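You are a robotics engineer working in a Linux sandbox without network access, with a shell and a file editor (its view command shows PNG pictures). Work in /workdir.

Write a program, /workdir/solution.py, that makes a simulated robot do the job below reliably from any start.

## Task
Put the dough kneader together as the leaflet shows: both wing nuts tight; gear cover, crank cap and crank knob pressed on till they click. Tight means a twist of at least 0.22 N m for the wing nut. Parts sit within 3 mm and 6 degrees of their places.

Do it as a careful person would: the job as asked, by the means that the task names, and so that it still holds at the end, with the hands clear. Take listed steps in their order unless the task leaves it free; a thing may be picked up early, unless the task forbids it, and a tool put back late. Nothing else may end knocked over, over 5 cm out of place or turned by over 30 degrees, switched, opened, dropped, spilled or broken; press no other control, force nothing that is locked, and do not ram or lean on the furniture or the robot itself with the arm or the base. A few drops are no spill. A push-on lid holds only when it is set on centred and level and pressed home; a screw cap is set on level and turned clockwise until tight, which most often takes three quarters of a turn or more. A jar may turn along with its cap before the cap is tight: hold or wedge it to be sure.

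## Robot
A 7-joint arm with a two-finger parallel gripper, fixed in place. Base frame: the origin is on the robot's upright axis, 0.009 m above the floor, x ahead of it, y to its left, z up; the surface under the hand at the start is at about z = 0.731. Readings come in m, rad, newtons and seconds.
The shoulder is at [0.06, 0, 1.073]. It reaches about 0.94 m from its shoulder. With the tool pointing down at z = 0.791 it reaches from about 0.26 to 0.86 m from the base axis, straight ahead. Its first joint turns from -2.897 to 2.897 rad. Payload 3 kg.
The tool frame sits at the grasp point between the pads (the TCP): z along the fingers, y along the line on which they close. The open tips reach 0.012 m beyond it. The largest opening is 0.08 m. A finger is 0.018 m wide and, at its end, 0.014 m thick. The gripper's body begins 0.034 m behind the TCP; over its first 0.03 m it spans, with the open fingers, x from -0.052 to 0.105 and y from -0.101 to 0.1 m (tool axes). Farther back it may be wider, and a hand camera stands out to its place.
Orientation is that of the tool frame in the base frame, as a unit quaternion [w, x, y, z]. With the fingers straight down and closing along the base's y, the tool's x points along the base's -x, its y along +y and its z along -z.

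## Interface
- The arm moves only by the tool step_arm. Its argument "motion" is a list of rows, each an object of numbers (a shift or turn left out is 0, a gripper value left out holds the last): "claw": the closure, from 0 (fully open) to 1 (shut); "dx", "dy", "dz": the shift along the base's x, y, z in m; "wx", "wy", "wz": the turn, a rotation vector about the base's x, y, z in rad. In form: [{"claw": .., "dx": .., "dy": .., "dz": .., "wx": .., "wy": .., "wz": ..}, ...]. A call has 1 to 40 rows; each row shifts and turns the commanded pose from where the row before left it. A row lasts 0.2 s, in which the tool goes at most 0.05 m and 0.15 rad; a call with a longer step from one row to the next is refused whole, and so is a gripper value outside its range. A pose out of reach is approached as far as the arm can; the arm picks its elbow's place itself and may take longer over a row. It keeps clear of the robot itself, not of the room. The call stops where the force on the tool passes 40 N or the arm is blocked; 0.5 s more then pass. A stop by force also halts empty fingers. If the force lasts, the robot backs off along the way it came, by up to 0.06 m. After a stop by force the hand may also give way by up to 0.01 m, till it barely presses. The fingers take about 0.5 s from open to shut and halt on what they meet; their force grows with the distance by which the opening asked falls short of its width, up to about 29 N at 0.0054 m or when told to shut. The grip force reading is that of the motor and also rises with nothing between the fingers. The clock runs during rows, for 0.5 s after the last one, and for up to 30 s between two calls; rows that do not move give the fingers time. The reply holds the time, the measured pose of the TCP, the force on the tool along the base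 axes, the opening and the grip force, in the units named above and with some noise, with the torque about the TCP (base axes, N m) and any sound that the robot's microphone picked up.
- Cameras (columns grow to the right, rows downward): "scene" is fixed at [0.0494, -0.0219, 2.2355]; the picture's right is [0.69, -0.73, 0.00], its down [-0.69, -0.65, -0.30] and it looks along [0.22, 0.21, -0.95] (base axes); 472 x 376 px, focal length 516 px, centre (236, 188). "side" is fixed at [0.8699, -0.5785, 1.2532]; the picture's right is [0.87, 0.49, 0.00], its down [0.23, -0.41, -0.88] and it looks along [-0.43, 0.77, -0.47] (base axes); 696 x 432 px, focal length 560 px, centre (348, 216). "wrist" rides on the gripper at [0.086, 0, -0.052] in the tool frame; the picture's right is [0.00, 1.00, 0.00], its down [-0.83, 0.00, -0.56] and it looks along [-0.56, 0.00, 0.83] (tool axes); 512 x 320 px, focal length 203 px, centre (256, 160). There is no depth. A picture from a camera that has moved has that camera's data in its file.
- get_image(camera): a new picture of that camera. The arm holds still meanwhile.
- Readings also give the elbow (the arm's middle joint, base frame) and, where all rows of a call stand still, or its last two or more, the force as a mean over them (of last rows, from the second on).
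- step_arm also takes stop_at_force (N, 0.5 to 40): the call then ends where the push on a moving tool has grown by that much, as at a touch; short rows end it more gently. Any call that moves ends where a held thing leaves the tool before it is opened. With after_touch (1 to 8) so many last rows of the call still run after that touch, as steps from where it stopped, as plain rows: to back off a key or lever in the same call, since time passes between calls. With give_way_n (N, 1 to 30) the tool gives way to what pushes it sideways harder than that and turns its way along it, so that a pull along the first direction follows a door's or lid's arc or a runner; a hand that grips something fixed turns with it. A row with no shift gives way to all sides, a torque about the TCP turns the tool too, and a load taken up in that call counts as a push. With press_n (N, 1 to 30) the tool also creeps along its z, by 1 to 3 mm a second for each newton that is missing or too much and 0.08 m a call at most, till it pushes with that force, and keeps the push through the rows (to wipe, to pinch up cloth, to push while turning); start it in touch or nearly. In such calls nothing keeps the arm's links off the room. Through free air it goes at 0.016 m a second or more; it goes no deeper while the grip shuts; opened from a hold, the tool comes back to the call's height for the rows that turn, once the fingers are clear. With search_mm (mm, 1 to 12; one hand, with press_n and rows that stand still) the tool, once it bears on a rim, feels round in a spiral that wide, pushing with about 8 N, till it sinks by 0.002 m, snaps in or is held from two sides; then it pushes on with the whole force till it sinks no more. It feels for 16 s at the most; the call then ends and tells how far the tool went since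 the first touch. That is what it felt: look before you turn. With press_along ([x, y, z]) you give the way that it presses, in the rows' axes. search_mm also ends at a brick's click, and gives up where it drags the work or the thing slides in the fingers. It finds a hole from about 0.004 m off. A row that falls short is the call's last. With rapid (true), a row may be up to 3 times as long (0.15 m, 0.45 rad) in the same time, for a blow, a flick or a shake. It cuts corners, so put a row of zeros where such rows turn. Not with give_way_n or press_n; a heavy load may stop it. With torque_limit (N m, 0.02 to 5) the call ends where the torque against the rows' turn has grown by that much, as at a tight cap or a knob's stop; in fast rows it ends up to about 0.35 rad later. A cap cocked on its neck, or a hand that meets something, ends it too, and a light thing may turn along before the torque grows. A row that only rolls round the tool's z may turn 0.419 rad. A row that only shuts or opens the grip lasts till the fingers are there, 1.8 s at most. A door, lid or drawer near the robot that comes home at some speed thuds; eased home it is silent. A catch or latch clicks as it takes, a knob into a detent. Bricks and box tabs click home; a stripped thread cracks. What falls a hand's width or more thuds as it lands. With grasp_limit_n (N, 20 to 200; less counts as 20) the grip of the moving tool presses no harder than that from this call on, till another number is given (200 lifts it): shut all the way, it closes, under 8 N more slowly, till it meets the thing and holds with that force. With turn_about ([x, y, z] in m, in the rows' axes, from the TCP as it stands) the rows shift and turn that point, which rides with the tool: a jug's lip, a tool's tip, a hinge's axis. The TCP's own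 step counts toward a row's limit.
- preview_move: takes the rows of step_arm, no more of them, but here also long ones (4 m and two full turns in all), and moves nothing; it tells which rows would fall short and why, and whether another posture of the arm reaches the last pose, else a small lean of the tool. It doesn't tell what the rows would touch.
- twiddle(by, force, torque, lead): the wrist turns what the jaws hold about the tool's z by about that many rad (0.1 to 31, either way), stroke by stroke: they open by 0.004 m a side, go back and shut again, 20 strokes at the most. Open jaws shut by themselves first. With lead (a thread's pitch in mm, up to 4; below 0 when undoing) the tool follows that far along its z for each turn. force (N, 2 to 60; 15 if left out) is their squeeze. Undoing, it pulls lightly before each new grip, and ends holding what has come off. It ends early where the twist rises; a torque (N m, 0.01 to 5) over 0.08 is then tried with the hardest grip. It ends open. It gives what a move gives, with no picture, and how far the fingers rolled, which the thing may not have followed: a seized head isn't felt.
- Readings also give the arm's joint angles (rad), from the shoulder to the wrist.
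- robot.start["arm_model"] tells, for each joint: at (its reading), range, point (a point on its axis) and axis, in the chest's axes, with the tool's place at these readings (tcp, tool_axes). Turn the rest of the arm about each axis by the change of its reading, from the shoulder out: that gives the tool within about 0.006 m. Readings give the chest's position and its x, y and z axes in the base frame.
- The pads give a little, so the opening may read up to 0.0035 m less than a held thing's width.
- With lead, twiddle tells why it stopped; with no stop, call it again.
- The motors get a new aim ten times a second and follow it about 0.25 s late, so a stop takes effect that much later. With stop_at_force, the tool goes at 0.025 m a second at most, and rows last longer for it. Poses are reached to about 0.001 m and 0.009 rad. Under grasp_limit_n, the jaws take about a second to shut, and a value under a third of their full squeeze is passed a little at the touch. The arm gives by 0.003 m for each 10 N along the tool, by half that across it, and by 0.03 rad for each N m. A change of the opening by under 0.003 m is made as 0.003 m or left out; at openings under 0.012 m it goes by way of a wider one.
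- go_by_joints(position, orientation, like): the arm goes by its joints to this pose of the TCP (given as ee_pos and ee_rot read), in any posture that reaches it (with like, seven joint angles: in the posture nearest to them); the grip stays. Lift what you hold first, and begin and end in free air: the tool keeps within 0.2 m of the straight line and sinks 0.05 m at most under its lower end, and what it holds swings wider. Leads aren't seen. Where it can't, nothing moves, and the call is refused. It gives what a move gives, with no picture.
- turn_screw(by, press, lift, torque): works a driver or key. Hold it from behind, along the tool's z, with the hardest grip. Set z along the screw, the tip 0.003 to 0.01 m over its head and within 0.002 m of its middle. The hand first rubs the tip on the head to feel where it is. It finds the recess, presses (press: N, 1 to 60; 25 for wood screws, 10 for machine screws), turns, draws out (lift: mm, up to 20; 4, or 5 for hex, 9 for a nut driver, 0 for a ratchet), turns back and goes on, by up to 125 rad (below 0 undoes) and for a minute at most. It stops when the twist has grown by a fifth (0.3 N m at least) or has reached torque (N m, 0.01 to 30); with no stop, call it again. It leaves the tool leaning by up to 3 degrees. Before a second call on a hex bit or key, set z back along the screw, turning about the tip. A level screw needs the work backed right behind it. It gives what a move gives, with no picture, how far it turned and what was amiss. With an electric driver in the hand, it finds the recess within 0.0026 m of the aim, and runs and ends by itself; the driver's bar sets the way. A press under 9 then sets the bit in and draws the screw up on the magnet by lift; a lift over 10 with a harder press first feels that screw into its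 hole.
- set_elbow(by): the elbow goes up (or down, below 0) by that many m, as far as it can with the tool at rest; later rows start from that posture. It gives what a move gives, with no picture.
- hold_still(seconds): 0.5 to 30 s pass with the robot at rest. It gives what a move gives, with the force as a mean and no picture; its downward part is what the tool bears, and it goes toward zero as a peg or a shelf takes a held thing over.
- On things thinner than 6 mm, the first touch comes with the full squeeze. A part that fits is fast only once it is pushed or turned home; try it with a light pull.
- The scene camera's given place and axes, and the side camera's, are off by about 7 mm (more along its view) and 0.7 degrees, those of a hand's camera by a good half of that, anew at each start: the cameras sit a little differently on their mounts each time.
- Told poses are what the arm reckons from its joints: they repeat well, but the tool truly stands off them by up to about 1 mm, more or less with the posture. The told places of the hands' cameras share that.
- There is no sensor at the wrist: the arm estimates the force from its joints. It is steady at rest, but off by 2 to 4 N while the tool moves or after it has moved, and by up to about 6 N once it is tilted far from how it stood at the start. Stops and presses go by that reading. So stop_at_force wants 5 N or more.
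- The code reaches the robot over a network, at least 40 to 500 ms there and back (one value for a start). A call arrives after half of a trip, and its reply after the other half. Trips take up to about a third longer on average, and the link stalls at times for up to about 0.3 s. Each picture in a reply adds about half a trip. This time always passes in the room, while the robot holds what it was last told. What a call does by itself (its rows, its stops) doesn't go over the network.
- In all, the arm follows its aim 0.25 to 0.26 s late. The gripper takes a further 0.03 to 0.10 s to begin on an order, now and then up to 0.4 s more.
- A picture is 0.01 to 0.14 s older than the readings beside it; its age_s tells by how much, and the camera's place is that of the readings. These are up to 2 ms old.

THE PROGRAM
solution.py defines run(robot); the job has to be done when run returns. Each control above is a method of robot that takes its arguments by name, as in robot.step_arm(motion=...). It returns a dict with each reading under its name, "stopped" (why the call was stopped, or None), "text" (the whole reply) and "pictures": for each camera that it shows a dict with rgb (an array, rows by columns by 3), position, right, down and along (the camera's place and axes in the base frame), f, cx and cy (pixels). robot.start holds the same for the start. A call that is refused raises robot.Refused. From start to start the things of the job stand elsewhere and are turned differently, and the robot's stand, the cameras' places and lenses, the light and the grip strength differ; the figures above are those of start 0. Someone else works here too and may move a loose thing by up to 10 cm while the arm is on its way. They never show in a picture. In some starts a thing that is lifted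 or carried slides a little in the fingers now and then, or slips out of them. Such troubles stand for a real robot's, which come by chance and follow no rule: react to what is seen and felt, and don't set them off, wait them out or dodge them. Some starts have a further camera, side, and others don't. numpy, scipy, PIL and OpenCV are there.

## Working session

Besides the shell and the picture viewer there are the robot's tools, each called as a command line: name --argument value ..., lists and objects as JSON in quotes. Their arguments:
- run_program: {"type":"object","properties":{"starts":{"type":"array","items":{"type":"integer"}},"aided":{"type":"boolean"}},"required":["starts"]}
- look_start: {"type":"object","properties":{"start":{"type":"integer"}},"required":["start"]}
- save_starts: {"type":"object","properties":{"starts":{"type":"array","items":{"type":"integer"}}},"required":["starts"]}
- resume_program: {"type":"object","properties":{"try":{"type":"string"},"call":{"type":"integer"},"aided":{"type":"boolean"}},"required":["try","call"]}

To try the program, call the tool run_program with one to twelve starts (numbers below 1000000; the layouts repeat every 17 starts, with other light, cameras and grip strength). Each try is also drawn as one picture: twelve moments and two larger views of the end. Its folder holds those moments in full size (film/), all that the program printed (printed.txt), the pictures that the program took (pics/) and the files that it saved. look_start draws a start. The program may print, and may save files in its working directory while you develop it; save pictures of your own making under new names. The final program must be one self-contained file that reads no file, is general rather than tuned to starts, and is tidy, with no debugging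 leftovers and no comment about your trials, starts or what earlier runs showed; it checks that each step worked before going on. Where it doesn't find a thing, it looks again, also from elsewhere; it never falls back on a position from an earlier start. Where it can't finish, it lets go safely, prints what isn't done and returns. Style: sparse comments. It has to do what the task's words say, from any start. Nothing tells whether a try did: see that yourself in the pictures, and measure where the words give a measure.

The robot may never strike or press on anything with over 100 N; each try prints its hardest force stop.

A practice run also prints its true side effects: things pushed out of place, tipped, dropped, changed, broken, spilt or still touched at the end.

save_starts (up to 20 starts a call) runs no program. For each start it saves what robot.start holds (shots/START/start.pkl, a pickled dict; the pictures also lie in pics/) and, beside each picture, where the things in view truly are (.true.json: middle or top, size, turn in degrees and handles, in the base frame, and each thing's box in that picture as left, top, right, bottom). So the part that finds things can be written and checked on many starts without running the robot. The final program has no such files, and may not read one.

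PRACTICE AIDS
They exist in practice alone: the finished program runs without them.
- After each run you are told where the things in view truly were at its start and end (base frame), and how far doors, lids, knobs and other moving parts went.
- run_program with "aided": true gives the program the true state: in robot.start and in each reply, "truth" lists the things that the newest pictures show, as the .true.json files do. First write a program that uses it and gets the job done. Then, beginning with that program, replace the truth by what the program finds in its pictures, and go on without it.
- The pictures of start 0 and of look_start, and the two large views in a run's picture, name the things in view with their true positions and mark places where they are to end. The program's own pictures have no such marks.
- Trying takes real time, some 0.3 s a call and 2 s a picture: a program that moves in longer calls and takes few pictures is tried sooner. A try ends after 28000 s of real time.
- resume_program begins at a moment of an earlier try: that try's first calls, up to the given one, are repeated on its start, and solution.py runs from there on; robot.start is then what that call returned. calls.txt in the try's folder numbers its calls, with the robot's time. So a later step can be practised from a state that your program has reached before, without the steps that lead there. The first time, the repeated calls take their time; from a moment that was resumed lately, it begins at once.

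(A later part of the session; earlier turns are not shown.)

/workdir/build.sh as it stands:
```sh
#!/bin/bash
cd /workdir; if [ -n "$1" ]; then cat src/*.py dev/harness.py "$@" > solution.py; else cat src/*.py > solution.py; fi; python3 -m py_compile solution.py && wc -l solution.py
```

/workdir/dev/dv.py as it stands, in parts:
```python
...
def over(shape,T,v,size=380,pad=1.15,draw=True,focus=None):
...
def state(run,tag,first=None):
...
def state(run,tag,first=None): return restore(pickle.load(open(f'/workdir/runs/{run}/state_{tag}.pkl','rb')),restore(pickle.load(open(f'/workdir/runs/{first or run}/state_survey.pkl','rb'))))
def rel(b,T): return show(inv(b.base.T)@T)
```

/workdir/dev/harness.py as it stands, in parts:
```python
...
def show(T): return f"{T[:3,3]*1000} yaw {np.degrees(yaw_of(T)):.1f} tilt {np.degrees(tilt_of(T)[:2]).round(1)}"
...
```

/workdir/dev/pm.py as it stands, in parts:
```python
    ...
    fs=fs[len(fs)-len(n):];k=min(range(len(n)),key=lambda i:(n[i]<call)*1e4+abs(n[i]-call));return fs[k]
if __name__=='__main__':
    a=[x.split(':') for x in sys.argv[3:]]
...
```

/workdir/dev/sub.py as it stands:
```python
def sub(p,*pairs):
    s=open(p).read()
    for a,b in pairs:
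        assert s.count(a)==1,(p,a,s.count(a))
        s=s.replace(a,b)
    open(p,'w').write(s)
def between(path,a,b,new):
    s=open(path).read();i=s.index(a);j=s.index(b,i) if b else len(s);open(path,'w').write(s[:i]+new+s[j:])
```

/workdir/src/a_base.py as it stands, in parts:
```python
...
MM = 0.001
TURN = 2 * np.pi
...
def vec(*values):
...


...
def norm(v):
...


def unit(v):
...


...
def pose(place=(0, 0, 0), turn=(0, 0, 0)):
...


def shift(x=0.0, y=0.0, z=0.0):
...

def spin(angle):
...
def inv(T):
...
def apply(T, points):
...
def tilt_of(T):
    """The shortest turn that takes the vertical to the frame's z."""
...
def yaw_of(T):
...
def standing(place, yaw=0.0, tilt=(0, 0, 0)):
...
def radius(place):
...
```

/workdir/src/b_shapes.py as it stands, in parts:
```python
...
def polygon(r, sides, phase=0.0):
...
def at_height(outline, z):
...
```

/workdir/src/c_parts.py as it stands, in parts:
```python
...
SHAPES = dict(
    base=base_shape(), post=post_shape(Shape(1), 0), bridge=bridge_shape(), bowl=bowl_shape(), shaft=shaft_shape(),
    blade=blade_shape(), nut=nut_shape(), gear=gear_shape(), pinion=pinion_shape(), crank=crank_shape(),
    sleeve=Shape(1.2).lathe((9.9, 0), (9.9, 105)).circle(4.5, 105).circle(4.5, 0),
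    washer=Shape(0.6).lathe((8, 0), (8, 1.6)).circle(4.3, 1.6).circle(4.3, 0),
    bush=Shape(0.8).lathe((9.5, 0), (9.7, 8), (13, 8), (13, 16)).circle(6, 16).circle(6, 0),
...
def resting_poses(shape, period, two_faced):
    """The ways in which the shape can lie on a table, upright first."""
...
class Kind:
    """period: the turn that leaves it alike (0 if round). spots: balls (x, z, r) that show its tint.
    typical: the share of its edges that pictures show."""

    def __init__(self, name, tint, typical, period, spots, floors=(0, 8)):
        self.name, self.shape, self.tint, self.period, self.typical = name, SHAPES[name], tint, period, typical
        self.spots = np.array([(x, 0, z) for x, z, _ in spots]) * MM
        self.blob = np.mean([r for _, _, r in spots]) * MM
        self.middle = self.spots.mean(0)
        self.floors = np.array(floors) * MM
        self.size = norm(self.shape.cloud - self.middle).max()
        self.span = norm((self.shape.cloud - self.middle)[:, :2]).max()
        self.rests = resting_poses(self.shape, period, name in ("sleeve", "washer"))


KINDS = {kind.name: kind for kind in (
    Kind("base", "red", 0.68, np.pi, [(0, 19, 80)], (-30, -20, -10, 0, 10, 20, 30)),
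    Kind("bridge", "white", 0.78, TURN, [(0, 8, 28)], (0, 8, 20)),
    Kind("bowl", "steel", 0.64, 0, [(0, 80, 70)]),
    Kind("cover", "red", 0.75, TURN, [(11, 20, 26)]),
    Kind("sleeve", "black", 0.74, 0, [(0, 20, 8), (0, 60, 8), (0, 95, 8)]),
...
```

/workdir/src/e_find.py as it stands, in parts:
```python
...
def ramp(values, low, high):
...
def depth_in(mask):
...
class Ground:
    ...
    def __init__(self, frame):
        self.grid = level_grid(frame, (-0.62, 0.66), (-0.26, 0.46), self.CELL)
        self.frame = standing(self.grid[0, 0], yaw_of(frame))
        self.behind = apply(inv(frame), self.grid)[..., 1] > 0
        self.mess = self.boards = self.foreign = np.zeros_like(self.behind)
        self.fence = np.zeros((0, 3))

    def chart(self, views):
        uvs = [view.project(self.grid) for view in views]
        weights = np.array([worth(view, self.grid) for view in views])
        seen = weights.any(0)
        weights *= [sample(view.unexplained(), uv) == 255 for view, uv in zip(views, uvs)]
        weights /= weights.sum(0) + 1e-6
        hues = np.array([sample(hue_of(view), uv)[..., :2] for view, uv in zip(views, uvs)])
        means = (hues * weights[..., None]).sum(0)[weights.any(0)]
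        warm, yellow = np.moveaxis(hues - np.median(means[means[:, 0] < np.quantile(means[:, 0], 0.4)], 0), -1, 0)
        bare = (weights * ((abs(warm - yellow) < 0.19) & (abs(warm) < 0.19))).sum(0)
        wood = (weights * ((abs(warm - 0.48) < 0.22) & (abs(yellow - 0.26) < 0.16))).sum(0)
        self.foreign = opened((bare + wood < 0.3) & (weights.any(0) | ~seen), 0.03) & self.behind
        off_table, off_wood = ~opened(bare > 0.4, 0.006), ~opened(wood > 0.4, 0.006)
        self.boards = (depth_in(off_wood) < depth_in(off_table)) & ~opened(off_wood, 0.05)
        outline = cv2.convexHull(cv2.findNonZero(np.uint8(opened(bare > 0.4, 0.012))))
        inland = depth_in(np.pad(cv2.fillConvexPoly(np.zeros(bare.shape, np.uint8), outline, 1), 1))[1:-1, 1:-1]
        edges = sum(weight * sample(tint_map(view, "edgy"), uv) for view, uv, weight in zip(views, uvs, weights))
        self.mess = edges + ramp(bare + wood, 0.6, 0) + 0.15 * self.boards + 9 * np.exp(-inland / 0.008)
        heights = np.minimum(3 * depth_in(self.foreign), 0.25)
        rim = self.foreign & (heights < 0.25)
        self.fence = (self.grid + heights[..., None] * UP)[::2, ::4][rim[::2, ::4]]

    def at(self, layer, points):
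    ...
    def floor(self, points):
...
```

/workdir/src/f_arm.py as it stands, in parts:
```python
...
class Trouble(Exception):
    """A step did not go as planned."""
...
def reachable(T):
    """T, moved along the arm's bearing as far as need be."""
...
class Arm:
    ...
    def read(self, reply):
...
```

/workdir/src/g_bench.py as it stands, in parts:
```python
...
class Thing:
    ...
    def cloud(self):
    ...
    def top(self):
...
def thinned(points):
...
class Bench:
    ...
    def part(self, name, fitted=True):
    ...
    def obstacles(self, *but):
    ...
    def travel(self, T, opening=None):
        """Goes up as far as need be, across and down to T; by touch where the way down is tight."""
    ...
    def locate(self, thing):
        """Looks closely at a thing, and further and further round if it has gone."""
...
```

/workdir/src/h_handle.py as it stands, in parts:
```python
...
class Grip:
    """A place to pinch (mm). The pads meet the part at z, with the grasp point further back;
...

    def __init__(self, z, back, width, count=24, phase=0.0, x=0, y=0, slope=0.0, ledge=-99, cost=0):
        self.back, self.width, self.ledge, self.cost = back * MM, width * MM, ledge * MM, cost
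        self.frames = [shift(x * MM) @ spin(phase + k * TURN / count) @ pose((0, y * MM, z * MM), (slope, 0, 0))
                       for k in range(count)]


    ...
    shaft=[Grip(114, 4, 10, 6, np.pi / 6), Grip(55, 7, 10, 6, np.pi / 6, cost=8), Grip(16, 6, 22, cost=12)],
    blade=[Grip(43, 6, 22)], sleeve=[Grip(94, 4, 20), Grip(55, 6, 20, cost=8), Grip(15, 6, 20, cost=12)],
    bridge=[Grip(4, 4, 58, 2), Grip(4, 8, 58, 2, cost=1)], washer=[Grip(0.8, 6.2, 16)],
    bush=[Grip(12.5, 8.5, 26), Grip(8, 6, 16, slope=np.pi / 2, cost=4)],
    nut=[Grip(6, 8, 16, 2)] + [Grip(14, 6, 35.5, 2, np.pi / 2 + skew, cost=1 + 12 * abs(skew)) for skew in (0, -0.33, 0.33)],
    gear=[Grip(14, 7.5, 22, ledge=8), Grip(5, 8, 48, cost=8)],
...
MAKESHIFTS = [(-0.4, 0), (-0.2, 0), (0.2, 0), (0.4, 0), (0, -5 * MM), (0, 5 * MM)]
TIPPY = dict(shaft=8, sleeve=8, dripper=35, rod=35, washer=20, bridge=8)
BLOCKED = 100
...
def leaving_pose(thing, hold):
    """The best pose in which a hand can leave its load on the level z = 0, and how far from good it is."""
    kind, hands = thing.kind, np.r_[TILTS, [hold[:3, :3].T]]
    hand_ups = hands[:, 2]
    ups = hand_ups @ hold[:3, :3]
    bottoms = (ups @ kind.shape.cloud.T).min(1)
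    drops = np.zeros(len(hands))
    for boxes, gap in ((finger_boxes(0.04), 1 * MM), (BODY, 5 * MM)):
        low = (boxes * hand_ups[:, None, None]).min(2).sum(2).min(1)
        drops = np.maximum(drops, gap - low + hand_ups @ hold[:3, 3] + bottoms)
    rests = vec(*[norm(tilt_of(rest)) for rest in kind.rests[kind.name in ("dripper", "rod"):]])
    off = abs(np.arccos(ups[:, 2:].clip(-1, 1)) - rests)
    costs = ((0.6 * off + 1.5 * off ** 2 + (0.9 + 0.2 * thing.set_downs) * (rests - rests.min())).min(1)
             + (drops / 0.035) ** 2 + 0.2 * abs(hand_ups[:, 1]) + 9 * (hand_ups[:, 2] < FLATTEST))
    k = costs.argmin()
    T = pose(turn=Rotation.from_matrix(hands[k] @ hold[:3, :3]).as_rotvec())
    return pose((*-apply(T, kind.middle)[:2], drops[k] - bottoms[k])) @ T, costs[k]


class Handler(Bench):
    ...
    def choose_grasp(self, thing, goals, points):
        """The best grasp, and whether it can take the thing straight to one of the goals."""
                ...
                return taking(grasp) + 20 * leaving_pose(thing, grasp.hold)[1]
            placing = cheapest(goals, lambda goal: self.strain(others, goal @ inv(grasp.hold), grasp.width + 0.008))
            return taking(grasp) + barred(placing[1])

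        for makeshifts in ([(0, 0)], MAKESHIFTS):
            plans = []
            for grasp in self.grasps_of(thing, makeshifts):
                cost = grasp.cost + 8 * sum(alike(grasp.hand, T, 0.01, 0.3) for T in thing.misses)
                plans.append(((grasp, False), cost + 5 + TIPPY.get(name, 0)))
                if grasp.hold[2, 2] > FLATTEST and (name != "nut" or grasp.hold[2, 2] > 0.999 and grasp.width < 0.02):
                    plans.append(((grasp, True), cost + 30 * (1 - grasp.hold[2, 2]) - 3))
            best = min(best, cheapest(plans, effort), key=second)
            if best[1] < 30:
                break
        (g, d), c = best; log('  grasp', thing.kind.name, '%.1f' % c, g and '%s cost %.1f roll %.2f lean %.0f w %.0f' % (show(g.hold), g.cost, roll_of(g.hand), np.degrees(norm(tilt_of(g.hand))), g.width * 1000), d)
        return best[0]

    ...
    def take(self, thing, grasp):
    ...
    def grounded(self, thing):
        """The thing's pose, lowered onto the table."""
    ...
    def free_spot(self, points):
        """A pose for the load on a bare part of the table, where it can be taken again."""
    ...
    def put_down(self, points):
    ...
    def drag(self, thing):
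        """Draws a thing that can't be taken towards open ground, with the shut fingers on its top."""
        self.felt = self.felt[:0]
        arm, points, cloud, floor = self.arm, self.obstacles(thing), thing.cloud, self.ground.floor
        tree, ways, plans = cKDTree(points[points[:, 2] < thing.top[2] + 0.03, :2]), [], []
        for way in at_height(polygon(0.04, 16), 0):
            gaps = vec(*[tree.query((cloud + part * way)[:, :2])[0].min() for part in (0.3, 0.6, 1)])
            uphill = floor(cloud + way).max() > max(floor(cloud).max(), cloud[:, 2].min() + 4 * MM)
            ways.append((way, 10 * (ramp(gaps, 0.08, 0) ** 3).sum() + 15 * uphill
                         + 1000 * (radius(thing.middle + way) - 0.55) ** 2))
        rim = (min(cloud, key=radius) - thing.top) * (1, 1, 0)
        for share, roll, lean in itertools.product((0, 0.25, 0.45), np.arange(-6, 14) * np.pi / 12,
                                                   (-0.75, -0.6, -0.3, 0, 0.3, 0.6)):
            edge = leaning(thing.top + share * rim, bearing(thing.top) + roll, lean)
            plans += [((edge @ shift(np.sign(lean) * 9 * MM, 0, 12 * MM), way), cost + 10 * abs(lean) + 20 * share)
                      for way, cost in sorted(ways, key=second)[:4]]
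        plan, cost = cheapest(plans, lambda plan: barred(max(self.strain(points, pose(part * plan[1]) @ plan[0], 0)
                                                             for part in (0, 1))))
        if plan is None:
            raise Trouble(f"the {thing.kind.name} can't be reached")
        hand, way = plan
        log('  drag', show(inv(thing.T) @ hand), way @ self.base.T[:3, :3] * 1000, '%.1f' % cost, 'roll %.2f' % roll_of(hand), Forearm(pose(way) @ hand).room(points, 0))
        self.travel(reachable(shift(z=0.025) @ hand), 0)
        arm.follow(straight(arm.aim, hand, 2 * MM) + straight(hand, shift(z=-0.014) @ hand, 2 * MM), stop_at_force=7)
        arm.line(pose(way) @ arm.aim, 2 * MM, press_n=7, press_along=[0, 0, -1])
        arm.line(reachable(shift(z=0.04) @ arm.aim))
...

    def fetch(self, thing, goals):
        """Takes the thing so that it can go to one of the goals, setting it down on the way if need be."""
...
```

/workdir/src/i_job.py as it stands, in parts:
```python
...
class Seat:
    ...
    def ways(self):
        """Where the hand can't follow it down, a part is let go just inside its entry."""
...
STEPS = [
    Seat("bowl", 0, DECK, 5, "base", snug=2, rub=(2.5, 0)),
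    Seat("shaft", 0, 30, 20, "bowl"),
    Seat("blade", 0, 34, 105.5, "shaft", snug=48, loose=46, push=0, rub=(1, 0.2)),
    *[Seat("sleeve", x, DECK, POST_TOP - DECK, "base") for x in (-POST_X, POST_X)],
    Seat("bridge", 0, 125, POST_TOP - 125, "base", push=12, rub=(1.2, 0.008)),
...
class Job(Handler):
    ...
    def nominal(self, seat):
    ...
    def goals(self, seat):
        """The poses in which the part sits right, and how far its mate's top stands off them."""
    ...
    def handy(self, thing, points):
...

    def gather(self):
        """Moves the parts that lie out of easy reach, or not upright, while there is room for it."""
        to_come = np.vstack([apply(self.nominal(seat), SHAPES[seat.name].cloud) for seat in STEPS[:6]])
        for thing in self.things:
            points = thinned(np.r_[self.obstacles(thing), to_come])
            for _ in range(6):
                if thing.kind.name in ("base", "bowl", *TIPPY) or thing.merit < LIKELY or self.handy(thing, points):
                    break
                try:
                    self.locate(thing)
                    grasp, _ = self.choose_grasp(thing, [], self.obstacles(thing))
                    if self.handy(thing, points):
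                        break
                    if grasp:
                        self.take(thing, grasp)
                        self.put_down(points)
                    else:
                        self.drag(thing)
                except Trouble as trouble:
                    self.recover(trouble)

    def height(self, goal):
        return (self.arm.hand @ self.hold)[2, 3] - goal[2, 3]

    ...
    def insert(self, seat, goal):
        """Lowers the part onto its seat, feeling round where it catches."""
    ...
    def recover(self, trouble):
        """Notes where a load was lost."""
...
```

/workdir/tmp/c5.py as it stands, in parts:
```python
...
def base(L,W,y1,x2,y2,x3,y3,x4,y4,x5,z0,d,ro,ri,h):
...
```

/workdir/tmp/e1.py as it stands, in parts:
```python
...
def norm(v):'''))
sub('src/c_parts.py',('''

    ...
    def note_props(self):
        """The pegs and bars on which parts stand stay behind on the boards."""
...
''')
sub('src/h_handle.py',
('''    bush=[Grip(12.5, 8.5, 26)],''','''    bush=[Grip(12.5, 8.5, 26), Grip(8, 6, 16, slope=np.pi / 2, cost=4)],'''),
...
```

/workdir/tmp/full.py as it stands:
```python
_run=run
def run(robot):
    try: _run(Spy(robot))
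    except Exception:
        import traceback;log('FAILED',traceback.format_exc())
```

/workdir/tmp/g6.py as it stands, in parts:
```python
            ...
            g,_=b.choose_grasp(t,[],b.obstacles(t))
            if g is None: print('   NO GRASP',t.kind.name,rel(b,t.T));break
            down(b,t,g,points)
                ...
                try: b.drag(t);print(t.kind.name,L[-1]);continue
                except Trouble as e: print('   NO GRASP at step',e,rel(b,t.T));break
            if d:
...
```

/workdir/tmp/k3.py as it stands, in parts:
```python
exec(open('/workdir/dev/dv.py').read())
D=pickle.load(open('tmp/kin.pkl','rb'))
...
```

```bash
cd /workdir && python3 - <<'E'
import sys;sys.path.insert(0,'dev')
from sub import sub
sub('src/h_handle.py',('1.5 * off ** 2 + (0.9','1.5 * off.clip(0, 0.7) ** 2 + (0.9'))
E
cat > tmp/g7.py <<'E'
exec(open('/workdir/dev/dv.py').read())
L=[];log=lambda *a:L.append(re.sub(' +',' ',' '.join(map(str,a))))
RUNS=dict(zip([0,1,2,3,4,5,6,7,8,9,10,13],['026_start%d'%k for k in (17,18,19,20,21,22,23,24,25,26,27,30)]));RUNS.update({k:'025_start%d'%k for k in (11,12,14,15,16)})
def fresh(st):
    b=state(RUNS[st],'survey');b.props=[];b.note_props();b.travel=b.arm.line=b.arm.follow=lambda *a,**k:0;return b
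def down(b,t,g,points,say=True):
    b.held,b.hold=t,g.hold;b.arm.hand=g.hand;b.arm.width=g.width;X=b.free_spot(points);b.held=None;t.set_downs+=1
    if say: print('    ',L[-2][7:],'|',L[-1][:90])
    r=max(t.kind.rests[t.kind.name in('dripper','rod'):],key=lambda r:-abs(norm(tilt_of(r))-norm(tilt_of(X))))
    t.T=standing(X[:3,3],yaw_of(X),unit(tilt_of(X))*norm(tilt_of(r)));t.T=b.grounded(t);return X
def goals_of(b,s): return [(shift(z=w.loose)@g,w.toll) for w in s.ways() for g in b.goals(s)[0]]
if __name__=='__main__':
  for st in eval(sys.argv[1]):
    b=fresh(st);print('##',st);t0=time.time()
    to_come=np.vstack([apply(b.nominal(s),SHAPES[s.name].cloud) for s in STEPS[:6]])
    for t in b.things:
        points=thinned(np.r_[b.obstacles(t),to_come])
        for _ in range(4):
            if t.kind.name in ("base","bowl",*TIPPY) or b.handy(t,points): break
            g,_=b.choose_grasp(t,[],b.obstacles(t))
            if g is None:
                try: b.drag(t);print(t.kind.name,L[-1]);continue
                except Trouble as e: print('   NO GRASP',e,rel(b,t.T));break
            down(b,t,g,points)
    for s in STEPS:
        t=b.part(s.name,False)
        for _ in range(3):
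            g,d=b.choose_grasp(t,goals_of(b,s),b.obstacles(t))
            if g is None:
                try: b.drag(t);print(t.kind.name,L[-1]);continue
                except Trouble as e: print('   NO GRASP at step',e,rel(b,t.T));break
            if d:
                if float(L[-1].split()[2])>11: print('   dear',L[-1])
                break
            print('  via');down(b,t,g,b.obstacles(t))
        t.T,t.fitted=b.goals(s)[0][0],True
    print('  %.0fs'%(time.time()-t0),flush=True)
E
(python3 tmp/g7.py 'range(0,9)' > tmp/o1.txt 2>&1 & python3 tmp/g7.py 'range(9,17)' > tmp/o2.txt 2>&1; wait); cat tmp/o1.txt tmp/o2.txt | tr '\n' '~' | sed 's/~  \([0-9]*s\)/ \1/g' | tr '~' '\n' | cut -c1-200
```

```text
## 0
     nut 27.5 [ 1.88 0.04 -20.94] yaw -71.1 tilt 8.0 cost 22.1 roll 1.81 lean 4 w 36 False |  spot [ 532.34 -139.41 -0.11] yaw 15.1 tilt 0.0 1.4 hand lean 8
     nut 42.4 [10.56 -0.03 -0.11] yaw 90.0 tilt 131.0 cost 7.6 roll 2.55 lean 1 w 36 False |  spot [ 44.38 222.33 9.3 ] yaw -104.9 tilt 90.9 4.2 hand lean 40
     nut 12.8 [ 6.94 -0. -13.3 ] yaw 90.0 tilt 61.8 cost 2.6 roll 1.47 lean 30 w 36 False |  spot [ 75.12 220.56 10.77] yaw -104.9 tilt 7.3 3.5 hand lean 54 45s
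## 1
     nut 5.6 [ 0. 0. -14.] yaw -180.0 tilt 0.0 cost 0.0 roll -0.96 lean 0 w 16 False |  spot [ 556.01 -139.64 0.32] yaw -122.4 tilt 0.0 2.0 hand lean 0 37s
## 2
     nut 9.6 [ 0. 0. -21.69] yaw 90.0 tilt 0.0 cost 4.4 roll 0.92 lean 0 w 36 False |  spot [532. -92. -0.] yaw 100.4 tilt 0.0 1.6 hand lean 0
     nut 5.8 [ -0. 0. -14.29] yaw 0.0 tilt 0.0 cost 0.6 roll 1.43 lean 0 w 16 False |  spot [-548. -92. -0.] yaw -169.6 tilt 0.0 2.6 hand lean 0
     pinion 8.2 [ -7.25 0. -32.05] yaw -45.0 tilt 15.0 cost 2.6 roll 0.56 lean 15 w 15 False |  spot [ 52. 220. -0.] yaw 100.4 tilt 0.0 2.4 hand lean 15 46s
## 3
     cover 10.4 [-17.51 0. -22.65] yaw -0.0 tilt 22.0 cost 3.3 roll 0.31 lean 22 w 58 False |  spot [ 535.37 -126.47 -0. ] yaw 107.8 tilt 0.0 2.6 hand lean 22
     crank 5.2 [ 0. 0. -14.5] yaw -180.0 tilt 0.0 cost 0.0 roll 1.57 lean 0 w 22 False |  spot [ 90.21 202.46 -0. ] yaw -72.2 tilt 0.0 5.3 hand lean 0
     nut 6.7 [ -0. 0. -20.] yaw -90.0 tilt 0.0 cost 1.0 roll 1.56 lean 0 w 36 False |  spot [532. 28. -0.] yaw 47.8 tilt 0.0 2.4 hand lean 0 32s
## 4 33s
## 5
     crank 13.6 [ 9.72 -0. -13.12] yaw -180.0 tilt 40.0 cost 5.9 roll -1.06 lean 40 w 22 False |  spot [ 548.6 -118.71 0.49] yaw 121.8 tilt 0.0 2.9 hand lean 40
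     gear 10.7 [-10.57 -0. -21.28] yaw -45.0 tilt 22.0 cost 5.0 roll 0.25 lean 22 w 22 False |  spot [ 27.6 220.26 0.49] yaw 121.8 tilt 0.0 2.6 hand lean 22 38s
## 6
     crank 5.2 [ -0. 0. -14.5] yaw -180.0 tilt 0.0 cost 0.0 roll -0.78 lean 0 w 22 False |  spot [558.8 -84.07 0. ] yaw -95.0 tilt 0.0 4.0 hand lean 0
     gear 13.2 [ 12.57 -0. -20.62] yaw -180.0 tilt 30.0 cost 6.4 roll 3.04 lean 30 w 22 False |  spot [100.03 172.06 0. ] yaw 175.0 tilt 0.0 6.5 hand lean 30 31s
## 7 32s
## 8
     gear 10.7 [-10.57 -0. -21.28] yaw -60.0 tilt 22.0 cost 5.0 roll 0.49 lean 22 w 22 False |  spot [ 531.92 -115.66 0.11] yaw 39.5 tilt 0.0 1.7 hand lean 22
     nut 32.3 [ -0.05 -0.18 -22.37] yaw 108.9 tilt 0.0 cost 24.8 roll -1.00 lean 5 w 36 False |  spot [531.85 52.34 0.11] yaw -151.6 tilt 0.0 1.9 hand lean 0 34s
## 9
     gear 14.0 [ 13.76 0. -20.01] yaw 165.0 tilt 35.0 cost 7.2 roll 3.02 lean 35 w 22 False |  spot [555.75 -20.23 0. ] yaw -75.2 tilt 0.0 3.2 hand lean 35
     nut 6.1 [ 0. -0. -20.] yaw 90.0 tilt 0.0 cost 1.0 roll -0.60 lean 0 w 36 False |  spot [ 99.85 172.02 0. ] yaw -75.2 tilt 0.0 3.7 hand lean 0 31s
## 10
     gear 9.3 [ -8.76 0. -21.52] yaw -60.0 tilt 15.0 cost 3.6 roll 0.55 lean 15 w 22 False |  spot [532.01 -91.55 0.33] yaw 42.3 tilt 0.0 1.8 hand lean 15
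     nut 5.4 [ 0. 0. -14.] yaw -0.0 tilt 0.0 cost 0.0 roll 1.71 lean 0 w 16 False |  spot [-44.12 196.2 0.33] yaw 132.3 tilt 0.0 2.4 hand lean 0
     nut 8.9 [ 0. 0. -21.37] yaw -90.0 tilt 0.0 cost 3.7 roll 1.26 lean 0 w 36 False |  spot [-548.03 -20.02 0.33] yaw 162.3 tilt 0.0 4.2 hand lean 0 43s
## 11
     crank 6.1 [ 0. 0. -14.5] yaw -180.0 tilt 0.0 cost 0.0 roll -0.65 lean 0 w 22 False |  spot [550.92 -66.19 -0. ] yaw -126.2 tilt 0.0 1.9 hand lean 0 37s
## 12
     cover 18.7 [ 33.85 -0. -41.38] yaw 180.0 tilt 22.0 cost 11.3 roll 0.78 lean 22 w 58 False |  spot [ 530.17 -104.77 0.44] yaw -80.3 tilt 0.0 3.3 hand lean 22 33s
## 13
cover  drag [ 1.86 -11.06 50.33] yaw 91.8 tilt 41.7 [-22.35 -33.17 0. ] 131.8 roll 0.25 0.05810472076785851
cover  drag [12.35 -3.45 50.99] yaw 45.7 tilt 39.0 [-22.35 -33.17 0. ] 105.8 roll -0.52 0.02569386807396519
     nut 6.5 [ -0. 0. -20.] yaw -90.0 tilt 0.0 cost 1.0 roll 1.94 lean 0 w 36 False |  spot [-524. -92. -0.] yaw 93.5 tilt 0.0 2.1 hand lean 0
     nut 45.8 [19.48 -0. 0.99] yaw -108.9 tilt 120.0 cost 10.0 roll -1.16 lean 30 w 36 False |  spot [ 525.81 -112.92 14.17] yaw 44.6 tilt 59.8 11.7 hand lean 60
     nut 24.5 [ 7.95 0. -11.3 ] yaw -108.9 tilt 69.8 cost 12.0 roll 1.95 lean 22 w 36 False |  spot [530.11 -91.06 11.22] yaw 44.6 tilt 15.3 4.1 hand lean 54
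     pinion 24.2 [-30.4 0. -51.42] yaw -30.0 tilt 35.0 cost 16.7 roll -0.12 lean 35 w 7 False |  spot [220. 100. 8.] yaw 123.5 tilt 0.0 8.3 hand lean 35 38s
## 14
     nut 6.3 [ 0. 0. -14.] yaw 0.0 tilt 0.0 cost 0.0 roll 1.43 lean 0 w 16 False |  spot [532.06 -91.21 0.12] yaw 60.0 tilt 0.0 1.4 hand lean 0 34s
## 15
     crank 9.4 [ 4.92 0. -14.26] yaw 0.0 tilt 15.0 cost 2.6 roll 0.51 lean 15 w 22 False |  spot [517.52 -72.28 0.39] yaw 63.2 tilt 0.0 2.3 hand lean 15
     nut 7.9 [ 0.87 0. -14.22] yaw -180.0 tilt 8.0 cost 2.4 roll -0.10 lean 8 w 16 False |  spot [-524.06 -115.87 0.39] yaw 33.2 tilt 0.0 1.6 hand lean 8 37s
## 16
     nut 6.4 [ 0. -0. -20.] yaw 90.0 tilt 0.0 cost 1.0 roll 0.21 lean 0 w 36 False |  spot [ 4. 220. 0.] yaw 149.5 tilt 0.0 1.8 hand lean 0 34s
```

```bash
cd /workdir && python3 - <<'E'
import sys;sys.path.insert(0,'dev')
from sub import sub,between
between('src/i_job.py','    def gather(','    def height','''    def gather(self):
        """Moves the parts that will be hard to take, or are not upright, while there is room for it."""
        order = [seat.name for seat in STEPS]
        to_come = np.vstack([apply(self.nominal(seat), SHAPES[seat.name].cloud) for seat in STEPS[:6]])
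        for thing in (thing for thing in self.things if thing.kind.name not in ("base", "bowl", *TIPPY)):
            earlier = [other for other in self.things if other.kind.name in order[:order.index(thing.kind.name)]]
            by_then = thinned(np.r_[self.obstacles(thing, *earlier), to_come])
            for _ in range(7):
                if thing.T is None or self.handy(thing, by_then):
                    break
                try:
                    if not self.held:
                        self.locate(thing)
                        if self.handy(thing, by_then):
                            break
                        self.seize(thing, [])
                    if self.held:
                        self.put_down(thinned(np.r_[self.obstacles(), to_come]))
                except Trouble as trouble:
                    self.recover(trouble)

''')
between('src/h_handle.py','    def fetch(',None,'''    def seize(self, thing, goals):
        """Takes the thing or else drags it; True if it is then held so that it can go to one of the goals."""
        grasp, direct = self.choose_grasp(thing, goals, self.obstacles(thing))
        if grasp:
            self.take(thing, grasp)
        else:
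            self.drag(thing)
        return direct

    def fetch(self, thing, goals):
        """Takes the thing for one of the goals, setting it down on the way if need be."""
        for _ in range(5):
            self.locate(thing)
            if self.seize(thing, goals):
                return
            if self.held:
                self.put_down(self.obstacles())
        raise Trouble(f"the {thing.kind.name} can't be taken as it lies")
''')
sub('tmp/g7.py',('''b.handy(t,points): break''','''b.handy(t,then): break'''),('''        for _ in range(4):''','''        order=[s.name for s in STEPS]+['base'];then=thinned(np.r_[b.obstacles(t,*[o for o in b.things[1:] if o.kind.name in order[:order.index(t.kind.name)]]),to_come])
        for _ in range(4):'''))
E
cat > tmp/g8.py <<'E'
__name__='x';exec(open('/workdir/tmp/g7.py').read())
rng=np.random.default_rng(1)
for name in sys.argv[1].split():
    k=[s.name for s in STEPS].index(name);s=STEPS[k]
    for rest in KINDS[name].rests[1:] or KINDS[name].rests:
        out=[];t0=time.time()
        for trial in range(int(sys.argv[2])):
            b=fresh(int(rng.integers(17)))
            for p in STEPS[:k]: t=b.part(p.name,False);t.T,t.fitted=b.goals(p)[0][0],True
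            t=b.part(name,False);home=t.middle;tree=cKDTree(b.obstacles(t)[:,:2])
            for _ in range(999):
                f=rng.uniform(0,.8);p=home*(1-f)+f*b.base.middle+rng.normal(0,.04,3)
                t.T=standing(p,rng.uniform(0,7))@rest;t.T=b.grounded(t);q=apply(inv(b.base.T),t.cloud)
                if tree.query(t.cloud[:,:2])[0].min()>1*MM and np.ptp(b.ground.floor(t.cloud))==0 and q[:,1].min()>-.2 and (abs(q[:,:2])/(.14,.085)).max(1).min()>1: break
            r='';where=rel(b,t.T)
            for _ in range(6):
                g,d=b.choose_grasp(t,goals_of(b,s),b.obstacles(t))
                if g is None:
                    try: b.drag(t);r+='d';continue
                    except Trouble: r+='X'+where[:22];break
                if d: r+='D%.0f'%np.degrees(norm(tilt_of(g.hold)));break
                X=down(b,t,g,b.obstacles(t),0);r+='s%.0f/%.0f,'%(np.degrees(norm(tilt_of(X))),1000*(apply(X,t.kind.shape.cloud)[:,2].min()-t.cloud[:,2].min()))
            else: r+='LOOP'
            out.append(r)
        print(name,'%.0f'%np.degrees(norm(tilt_of(rest))),' '.join(out),'%.0fs'%((time.time()-t0)/len(out)),flush=True)
E
(timeout 560 python3 tmp/g8.py 'shaft sleeve pinion dripper rod knob washer gear' 6 > tmp/o1.txt 2>&1 & timeout 560 python3 tmp/g8.py 'nut bush cap blade' 4 > tmp/o2.txt 2>&1; wait); cat tmp/o1.txt tmp/o2.txt
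```

```text
shaft 93 s23/9,D0 s19/15,D0 s19/15,D0 s0/0,D0 s0/3,D0 s0/0,D0 2s
sleeve 90 s10/0,D0 D45 s18/0,D0 D45 s91/0,D50 s18/0,D0 2s
pinion 102 s8/8,D0 s8/8,D0 s31/14,D0 s8/8,D0 s8/8,D0 s3/6,D0 4s
dripper 89 ddds53/1,D7 s52/0,D7 s51/0,D7 D49 ds65/12,D7 s52/0,D6 9s
dripper 52 D6 D6 D30 dD3 D44 D44 2s
dripper 180 s103/4,D44 s105/11,D44 s98/4,D44 s99/10,D44 s98/4,D44 s96/5,D44 13s
rod 86 s85/0,D56 s85/0,D56 D41 D71 s85/0,D56 D41 4s
knob 80 D35 D35 s31/16,D0 s5/8,D0 D35 D40 2s
knob 180 s96/11,D35 s96/12,D35 s96/11,D35 s101/14,D35 s96/11,s0/4,D0 s96/11,D35 7s
washer 0 D0 D0 D0 D0 D0 D15 1s
gear 180 s82/6,D0 s87/6,D0 s87/6,D0 s87/6,D0 s87/6,D0 s102/6,s87/6,D0 9s
nut 127 ddddddLOOP ds92/1,s7/10,D0 s94/8,s7/10,D0 s92/1,s7/10,D0 3s
nut 127 s92/1,s7/10,D0 s94/3,s7/10,D0 s34/20,D0 s34/20,D0 2s
nut 111 s18/13,D0 s92/3,s7/10,D0 ds93/0,s7/10,D0 s91/1,s7/10,D0 3s
nut 111 ds34/21,D0 dddds33/8,D0 X[ 39.17 -93.08  11.16] s57/6,s7/10,D0 6s
nut 92 ds54/8,s7/10,D0 s29/19,D0 ds12/3,D0 ddddddLOOP 8s
nut 92 s21/15,D0 ddddddLOOP ddddddLOOP s91/0,s15/9,D0 2s
nut 180 s112/7,s18/15,D0 s93/5,s8/5,D0 s102/11,s18/15,D0 s93/5,s8/5,D0 3s
bush 67 s0/0,D0 s4/6,D0 s0/1,D0 s0/0,D0 9s
bush 90 s15/12,D0 s15/12,D0 s15/12,D0 s66/0,s0/0,D0 9s
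bush 180 s98/6,s6/6,D0 s98/6,s6/6,D0 s98/6,s6/6,D0 s108/13,s6/6,D0 10s
cap 90 s11/7,D0 s8/9,D0 s16/11,D0 s11/7,D0 9s
cap 130 ddds105/9,s11/7,D0 s96/1,s14/12,D0 s92/4,s8/9,D0 s90/1,s8/9,D0 11s
cap 180 s98/10,s8/9,D0 s101/7,s8/9,D0 s98/10,s8/9,D0 s98/10,s8/9,D0 14s
blade 146 ddddddLOOP ddddddLOOP ddddddLOOP ddddddLOOP 6s
blade 123 ddddddLOOP ddddddLOOP s21/10,D0 ds21/11,D0 3s
blade 148 dds109/0,s12/0,D0 s108/3,s21/11,D0 s109/0,s12/0,D0 ds109/0,s12/0,D0 3s
blade 90 s3/0,D0 s18/0,D0 s22/8,D0 s0/0,D0 2s
blade 180 ddddX[-121.96 -131.52   49. ddddddLOOP ddddddLOOP ddddddLOOP 10s
```

```bash
cd /workdir && python3 - <<'E'
import sys;sys.path.insert(0,'dev')
from sub import sub,between
sub('src/c_parts.py',('''        self.rests = resting_poses(self.shape, period, name in ("sleeve", "washer"))
''','''        self.rests = resting_poses(self.shape, period, name in ("sleeve", "washer"))
        cloud = self.shape.cloud - self.shape.cloud.mean(0)
        foot = cloud[cloud[:, 2] < cloud[:, 2].min() + 1 * MM]
        self.tipping = np.arctan2((foot[:, :2] @ polygon(1, 12).T).max(0).min(), -foot[0, 2])
'''),('''    typical: the share of its edges that pictures show."""''','''    typical: the share of its edges that pictures show. tipping: the tilt at which it falls over."""'''))
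sub('src/h_handle.py',('''    off = abs(np.arccos(ups[:, 2:].clip(-1, 1)) - rests)
''','''    off = abs(np.arccos(ups[:, 2:].clip(-1, 1)) - rests) / np.where(rests, 0.7, min(kind.tipping, 0.7))
'''),('(0.6 * off + 1.5 * off.clip(0, 0.7) ** 2 + ','(0.4 * off + 0.75 * off.clip(0, 1) ** 2 + '),
('x=0, y=0, slope=0.0','x=0, r=0, y=0, slope=0.0'),('''        self.frames = [shift(x * MM) @ spin(phase + k * TURN / count) @ pose((0, y * MM, z * MM), (slope, 0, 0))''',
'''        self.frames = [shift(x * MM) @ spin(phase + k * TURN / count) @ pose(vec(r, y, z) * MM, (slope, 0, 0))'''),
('''    blade=[Grip(43, 6, 22)], sleeve''','''    blade=[Grip(43, 6, 22), Grip(12, 6, 4, 3, r=26, cost=12), Grip(12, 6, 4, 3, np.pi, r=-26, cost=12)],
    sleeve'''),
('''            ways.append((way, 10 * (ramp(gaps, 0.08, 0) ** 3).sum() + 15 * uphill
                         + 1000 * (radius(thing.middle + way) - 0.55) ** 2))''',
'''            brink = ramp(self.ground.at(self.ground.inland, thing.middle + way), 0.04, 0)
            ways.append((way, 20 * (ramp(gaps, 0.1, 0) ** 3).sum() + 15 * uphill + 100 * brink ** 2
                         + 100 * ramp(abs(radius(thing.middle + way) - 0.52), 0.22, 0.42)))'''),
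('cKDTree(points[points[:, 2] < thing.top[2] + 0.03, :2]), [], []','cKDTree(points[:, :2]), [], []'))
sub('src/e_find.py',('        inland = depth_in','        self.inland = depth_in'),('np.exp(-inland /','np.exp(-self.inland /'),('self.mess = self.boards =','self.mess = self.inland = self.boards ='))
sub('tmp/g7.py',("b.props=[];","g=b.ground;g.inland=depth_in(g.mess<8) if not g.inland.any() else g.inland;b.props=[];"))
sub('tmp/g8.py',("else: r+='LOOP'","else: r+='LOOP'+where[:22]"))
E
grep -h "rescan dripper" runs/02[356]*/log.txt | awk '{print}' | sed 's/.*tilt//' | cut -c1-24 | sort | uniq | grep -v "\[ *-\?0\. " | tr '\n' ';'
(timeout 560 python3 tmp/g8.py 'shaft sleeve pinion blade' 5 > tmp/o1.txt 2>&1 & timeout 560 python3 tmp/g8.py 'nut' 5 > tmp/o2.txt 2>&1; wait); cat tmp/o1.txt tmp/o2.txt
```

```text
 [ -0.4 -87.8] 0.86 [0.8; [ 0.8 88.9] 0.81 [0.3  ; [ 1.1 88.9] 0.81 [0.31 ; [ 1.9 88.9] 0.81 [0.31 ; [ 26.2 -82.5] 0.87 [0.3; [ 26.3 -82.3] 0.88 [0.8; [ 3.3 88.9] 0.82 [0.31 ; [ 4.7 88.8] 0.82 [0.31 ; [ 59.8 -63.5] 0.76; [-0.1 88.9] 0.80 [0.31 ; [-0.2 88.9] 0.82 [0.3  ; [-0.6 88.9] 0.80 [0.31 ; [-1.2 88.9] 0.81 [0.32 ; [-2.  88.9] 0.79 [0.32 ; [-2.9 88.9] 0.79 [0.32 ; [-4.  88.8] 0.80 [0.23 ; [-44.9  27.1] 0.94 [0.9; [-5.  87.1] 0.85 [0.85 ; [180.   -0.1] 0.86 [0.8; [31.2 42.1] 0.93 [0.92 ; [79.5 -3. ] 0.10;shaft 93 s23/9,D0 s19/15,D0 s19/15,D0 s0/0,D0 s0/3,D0 2s
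sleeve 90 s49/11,s3/0,D0 s3/0,D0 s10/0,D0 D45 s10/0,D0 4s
pinion 102 s11/9,D0 s15/8,D0 s23/8,D0 s51/8,s3/6,D0 s8/0,D0 7s
blade 146 s91/4,s0/0,D0 s89/0,s0/0,D0 s91/4,s0/0,D0 s91/4,s0/0,D0 s90/0,s0/0,D0 7s
blade 123 s90/0,s0/0,D0 s91/0,s0/0,D0 s21/10,D0 s21/10,D0 s90/0,s0/0,D0 3s
blade 148 s90/3,s0/0,D0 s89/0,s0/0,D0 s97/2,s0/0,D0 s90/0,s0/0,D0 s91/0,s0/0,D0 5s
blade 90 s10/0,D0 s0/0,D0 s22/10,D0 s10/0,D0 s18/0,D0 2s
blade 180 s91/0,s0/0,D0 s91/0,s1/2,D0 s91/0,s0/0,D0 s91/0,s0/0,D0 s91/0,s1/2,D0 9s
nut 127 ddddddLOOP[ 153.19 -101.65   12. ds92/1,s7/10,D0 s94/8,s7/10,D0 s92/1,s7/10,D0 s34/20,D0 2s
nut 127 s94/3,s7/10,D0 s34/20,D0 s34/20,D0 s55/5,s7/10,D0 s102/12,s20/16,D0 2s
nut 111 ds93/0,s7/10,D0 s91/1,s7/10,D0 ddddddLOOP[ 177.01 -174.63   10. s99/3,s15/9,D0 ds91/1,s7/10,D0 3s
nut 111 s57/6,s7/10,D0 s93/0,s7/10,D0 s91/1,s7/10,D0 s57/0,s15/9,D0 s57/6,s7/10,D0 3s
nut 92 ddddddLOOP[ 138.93 -102.88    8. ds26/18,D0 s13/2,D0 s26/18,D0 s23/17,D0 1s
nut 92 dds93/0,s7/10,D0 ds29/19,D0 s20/10,D0 s26/18,D0 s63/5,s15/9,D0 3s
nut 180 s98/4,s10/9,D0 X[  18.62 -102.99   17. X[162.15  -5.46  17.79] s99/10,s8/5,D0 s120/10,s34/20,D0 6s
```

```bash
cd /workdir && sed -i "s/            out.append(r)/            out.append(r)\n            if len(sys.argv)>3 and re.search(sys.argv[3],r): print(where,*[l[:130] for l in L[-8:]],sep='\\\\n   ');sys.exit()/" tmp/g8.py && python3 tmp/g8.py nut 5 LOOP; python3 tmp/g8.py shaft 5 s19
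```

```text
[ 153.19 -101.65   12.3 ] yaw -138.6 tilt 126.8
    grasp nut 300.0 None False
    drag [ 0. 18.52 -5.83] yaw -89.3 tilt 126.8 [ -3.83 -39.82 0. ] 19.1 roll 1.05 0.1580438914955073
    grasp nut 300.0 None False
    drag [ 0. 18.52 -5.83] yaw -90.6 tilt 126.8 [ 3.83 39.82 0. ] 17.5 roll 1.05 0.12587880021101217
    grasp nut 300.0 None False
    drag [ 0. 18.52 -5.83] yaw -89.3 tilt 126.8 [ -3.83 -39.82 0. ] 19.1 roll 1.05 0.1580438914955073
    grasp nut 300.0 None False
    drag [ 0. 18.52 -5.83] yaw -90.6 tilt 126.8 [ 3.83 39.82 0. ] 17.5 roll 1.05 0.12587880021101217
[-216.7   -22.23   20.27] yaw 13.6 tilt 92.8
    grasp shaft 37.8 [-14.23 0. -13.31] yaw 180.0 tilt 62.8 cost 12.0 roll 1.86 lean 30 w 22 False
    spot [-15.4 224.93 13.15] yaw 9.5 tilt 22.7 6.5 hand lean 40
    grasp shaft -2.4 [ 0. 0. -118.] yaw -90.0 tilt 0.0 cost 0.0 roll 0.13 lean 0 w 10 True
    grasp shaft 37.8 [15.93 -0. -7.45] yaw 0.0 tilt 84.8 cost 12.0 roll -1.80 lean 8 w 22 False
    spot [-505.19 -4.48 19.15] yaw 39.5 tilt 18.9 7.7 hand lean 66
    grasp shaft -2.5 [ -0. 0. -118.] yaw -150.0 tilt 0.0 cost 0.0 roll 0.94 lean 0 w 10 True
```

```bash
cd /workdir && python3 - <<'E'
import sys;sys.path.insert(0,'dev')
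from sub import sub,between
sub('src/h_handle.py',('0.75 * off.clip(0, 1) ** 2 + ','0.9 * off.clip(0, 1.1) ** 3 + '),
('''    nut=[Grip(6, 8, 16, 2)] + [Grip(14, 6, 35.5, 2, np.pi / 2 + skew, cost=1 + 12 * abs(skew)) for skew in (0, -0.33, 0.33)],''',
'''    nut=[Grip(6, 8, 16, 2), Grip(7.5, 7, 15, slope=np.pi / 2, cost=12)]
    + [Grip(14, 6, 35.5, 2, np.pi / 2 + skew, cost=1 + 12 * abs(skew)) for skew in (0, -0.33, 0.33)],'''),
('''            uphill = floor(cloud + way).max() > max(floor(cloud).max(), cloud[:, 2].min() + 4 * MM)
''','''            around = thing.middle + way + at_height(polygon(thing.kind.size + 0.02, 12), 0)
            uphill = np.mean(floor(around) > max(floor(cloud).max(), cloud[:, 2].min() + 4 * MM))
            again = sum(norm((thing.middle + way - T[:3, 3])[:2]) < 0.02 for T in thing.misses)
'''),('+ 15 * uphill + 100 * brink ** 2','+ 60 * uphill + 20 * again + 100 * brink ** 2'),
('''        self.travel(reachable(shift(z=0.025) @ hand), 0)
''','''        thing.misses.append(hand)
        self.travel(reachable(shift(z=0.025) @ hand), 0)
'''))
E
(timeout 560 python3 tmp/g7.py 13,0,8,2 > tmp/o1.txt 2>&1 & timeout 560 python3 tmp/g8.py 'nut' 5 > tmp/o2.txt 2>&1; wait); cat tmp/o1.txt tmp/o2.txt | cut -c1-190; ./build.sh tmp/full.py
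```

```text
## 13
cover  drag [11.17 -5.32 50.71] yaw -119.7 tilt 48.8 [-39.2 7.96 0. ] 116.3 roll 2.88 0.00854019289314617
cover  drag [11.86 -3.29 51.02] yaw 94.4 tilt 41.7 [-22.35 -33.17 0. ] 104.4 roll 0.26 0.04769242820260118
cover  drag [11.43 1.17 50.73] yaw 95.1 tilt 24.6 [-39.2 7.96 0. ] 92.4 roll 0.26 0.30914796629994046
cover  drag [ 9.93 0.79 50.73] yaw 113.1 tilt 24.5 [-39.26 -7.65 0. ] 68.6 roll 0.52 0.3107285746701035
     nut 6.5 [ -0. 0. -20.] yaw -90.0 tilt 0.0 cost 1.0 roll 1.94 lean 0 w 36 False |  spot [-524. -92. -0.] yaw 93.5 tilt 0.0 2.1 hand lean 0
     nut 46.6 [19.48 -0. 0.99] yaw -108.9 tilt 120.0 cost 10.0 roll -1.16 lean 30 w 36 False |  spot [527.58 -85.33 8.11] yaw 14.6 tilt 91.3 4.7 hand lean 29
     nut 20.8 [ 6.99 0. -13.22] yaw -108.9 tilt 61.8 cost 11.2 roll 1.40 lean 30 w 36 False |  spot [530.73 -91.37 7.34] yaw 44.6 tilt 10.2 3.3 hand lean 52
     pinion 24.2 [-30.4 0. -51.42] yaw -30.0 tilt 35.0 cost 16.7 roll -0.12 lean 35 w 7 False |  spot [ 580. -140. -0.] yaw 93.5 tilt 0.0 10.3 hand lean 35
  via
     nut 7.2 [ -0. 0. -20.] yaw 90.0 tilt 0.0 cost 1.0 roll -1.56 lean 0 w 36 False |  spot [508. -68. -0.] yaw -176.5 tilt 0.0 1.5 hand lean 0
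   dear  grasp cover 15.8 [ 10. -0. -28.] yaw -180.0 tilt 0.0 cost 16.0 roll 1.66 lean 9 w 58 True
  38s
## 0
     nut 27.5 [ 1.88 0.04 -20.94] yaw -71.1 tilt 8.0 cost 22.1 roll 1.81 lean 4 w 36 False |  spot [ 532.34 -139.41 -0.11] yaw 15.1 tilt 0.0 1.4 hand lean 8
     nut 42.4 [10.56 -0.03 -0.11] yaw 90.0 tilt 131.0 cost 7.6 roll 2.55 lean 1 w 36 False |  spot [ 44.38 222.33 9.3 ] yaw -104.9 tilt 90.9 4.2 hand lean 40
     nut 12.0 [ 6.94 -0. -13.3 ] yaw 90.0 tilt 61.8 cost 2.6 roll 1.47 lean 30 w 36 False |  spot [ 74.74 220.66 7.22] yaw -104.9 tilt 10.2 3.5 hand lean 52
  42s
## 8
     gear 10.7 [-10.57 -0. -21.28] yaw -60.0 tilt 22.0 cost 5.0 roll 0.49 lean 22 w 22 False |  spot [ 531.92 -115.66 0.11] yaw 39.5 tilt 0.0 1.7 hand lean 22
     nut 32.3 [ -0.05 -0.18 -22.37] yaw 108.9 tilt 0.0 cost 24.8 roll -1.00 lean 5 w 36 False |  spot [531.85 52.34 0.11] yaw -151.6 tilt 0.0 1.9 hand lean 0
  34s
## 2
     nut 9.6 [ 0. 0. -21.69] yaw 90.0 tilt 0.0 cost 4.4 roll 0.92 lean 0 w 36 False |  spot [532. -92. -0.] yaw 100.4 tilt 0.0 1.6 hand lean 0
     nut 5.8 [ -0. 0. -14.29] yaw 0.0 tilt 0.0 cost 0.6 roll 1.43 lean 0 w 16 False |  spot [-548. -92. -0.] yaw -169.6 tilt 0.0 2.6 hand lean 0
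     pinion 8.2 [ -7.25 0. -32.05] yaw -45.0 tilt 15.0 cost 2.6 roll 0.56 lean 15 w 15 False |  spot [ 52. 220. -0.] yaw 100.4 tilt 0.0 2.4 hand lean 15
  45s
nut 127 ds94/3,s15/9,D0 s90/0,s8/6,D0 s97/5,s10/6,D0 s92/1,s10/6,D0 s31/23,D0 3s
nut 127 s94/3,s10/6,D0 s31/23,D0 s31/23,D0 s90/0,s15/9,D0 s104/9,s23/12,D0 3s
nut 111 ds98/4,s10/6,D0 s91/1,s10/6,D0 dds90/0,s7/6,D0 s99/3,s15/9,D0 s90/0,s8/6,D0 6s
nut 111 s21/16,D0 s90/0,s15/9,D0 s91/1,s10/6,D0 s90/0,s15/9,D0 s21/16,D0 5s
nut 92 ds20/11,D0 ds26/18,D0 s13/2,D0 s26/18,D0 s23/17,D0 3s
nut 92 dds93/0,s10/6,D0 ds19/12,D0 s20/10,D0 s26/18,D0 s91/0,s10/6,D0 5s
nut 180 s98/4,s10/9,D0 X[  18.62 -102.99   17. X[162.15  -5.46  17.79] s102/6,s21/11,D0 s123/7,s31/23,D0 6s
2029 solution.py
```

```bash
cd /workdir && python3 - <<'E'
import sys;sys.path.insert(0,'dev')
from sub import sub,between
sub('src/h_handle.py',('+ 100 * ramp(abs(radius(thing.middle + way)','+ 250 * ramp(abs(radius(thing.middle + way)'),
('cost + 5 + TIPPY','cost + 10 + TIPPY'),('cost + 30 * (1 - grasp.hold[2, 2]) - 3','cost + 50 * (1 - grasp.hold[2, 2]) - 3'),('shaft=8, sleeve=8,','shaft=12, sleeve=12,'),('if best[1] < 30:','if best[1] < 35:'))
E
python3 tmp/g7.py 13, | cut -c1-190; ./build.sh tmp/full.py
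```

```text
## 13
cover  drag [ 1.86 -11.06 50.33] yaw 91.8 tilt 41.7 [-22.35 -33.17 0. ] 209.0 roll 0.25 0.05810472076785851
cover  drag [12.35 -3.45 50.99] yaw 45.7 tilt 39.0 [-22.35 -33.17 0. ] 157.2 roll -0.52 0.02569386807396519
     nut 11.5 [ -0. 0. -20.] yaw -90.0 tilt 0.0 cost 1.0 roll 1.94 lean 0 w 36 False |  spot [-524. -92. -0.] yaw 93.5 tilt 0.0 2.1 hand lean 0
     nut 51.6 [19.48 -0. 0.99] yaw -108.9 tilt 120.0 cost 10.0 roll -1.16 lean 30 w 36 False |  spot [527.58 -85.33 8.11] yaw 14.6 tilt 91.3 4.7 hand lean 29
     nut 25.8 [ 6.99 0. -13.22] yaw -108.9 tilt 61.8 cost 11.2 roll 1.40 lean 30 w 36 False |  spot [530.73 -91.37 7.34] yaw 44.6 tilt 10.2 3.3 hand lean 52
     pinion 29.2 [-30.4 0. -51.42] yaw -30.0 tilt 35.0 cost 16.7 roll -0.12 lean 35 w 7 False |  spot [220. 100. 8.] yaw 123.5 tilt 0.0 8.3 hand lean 35
  38s
2029 solution.py
```

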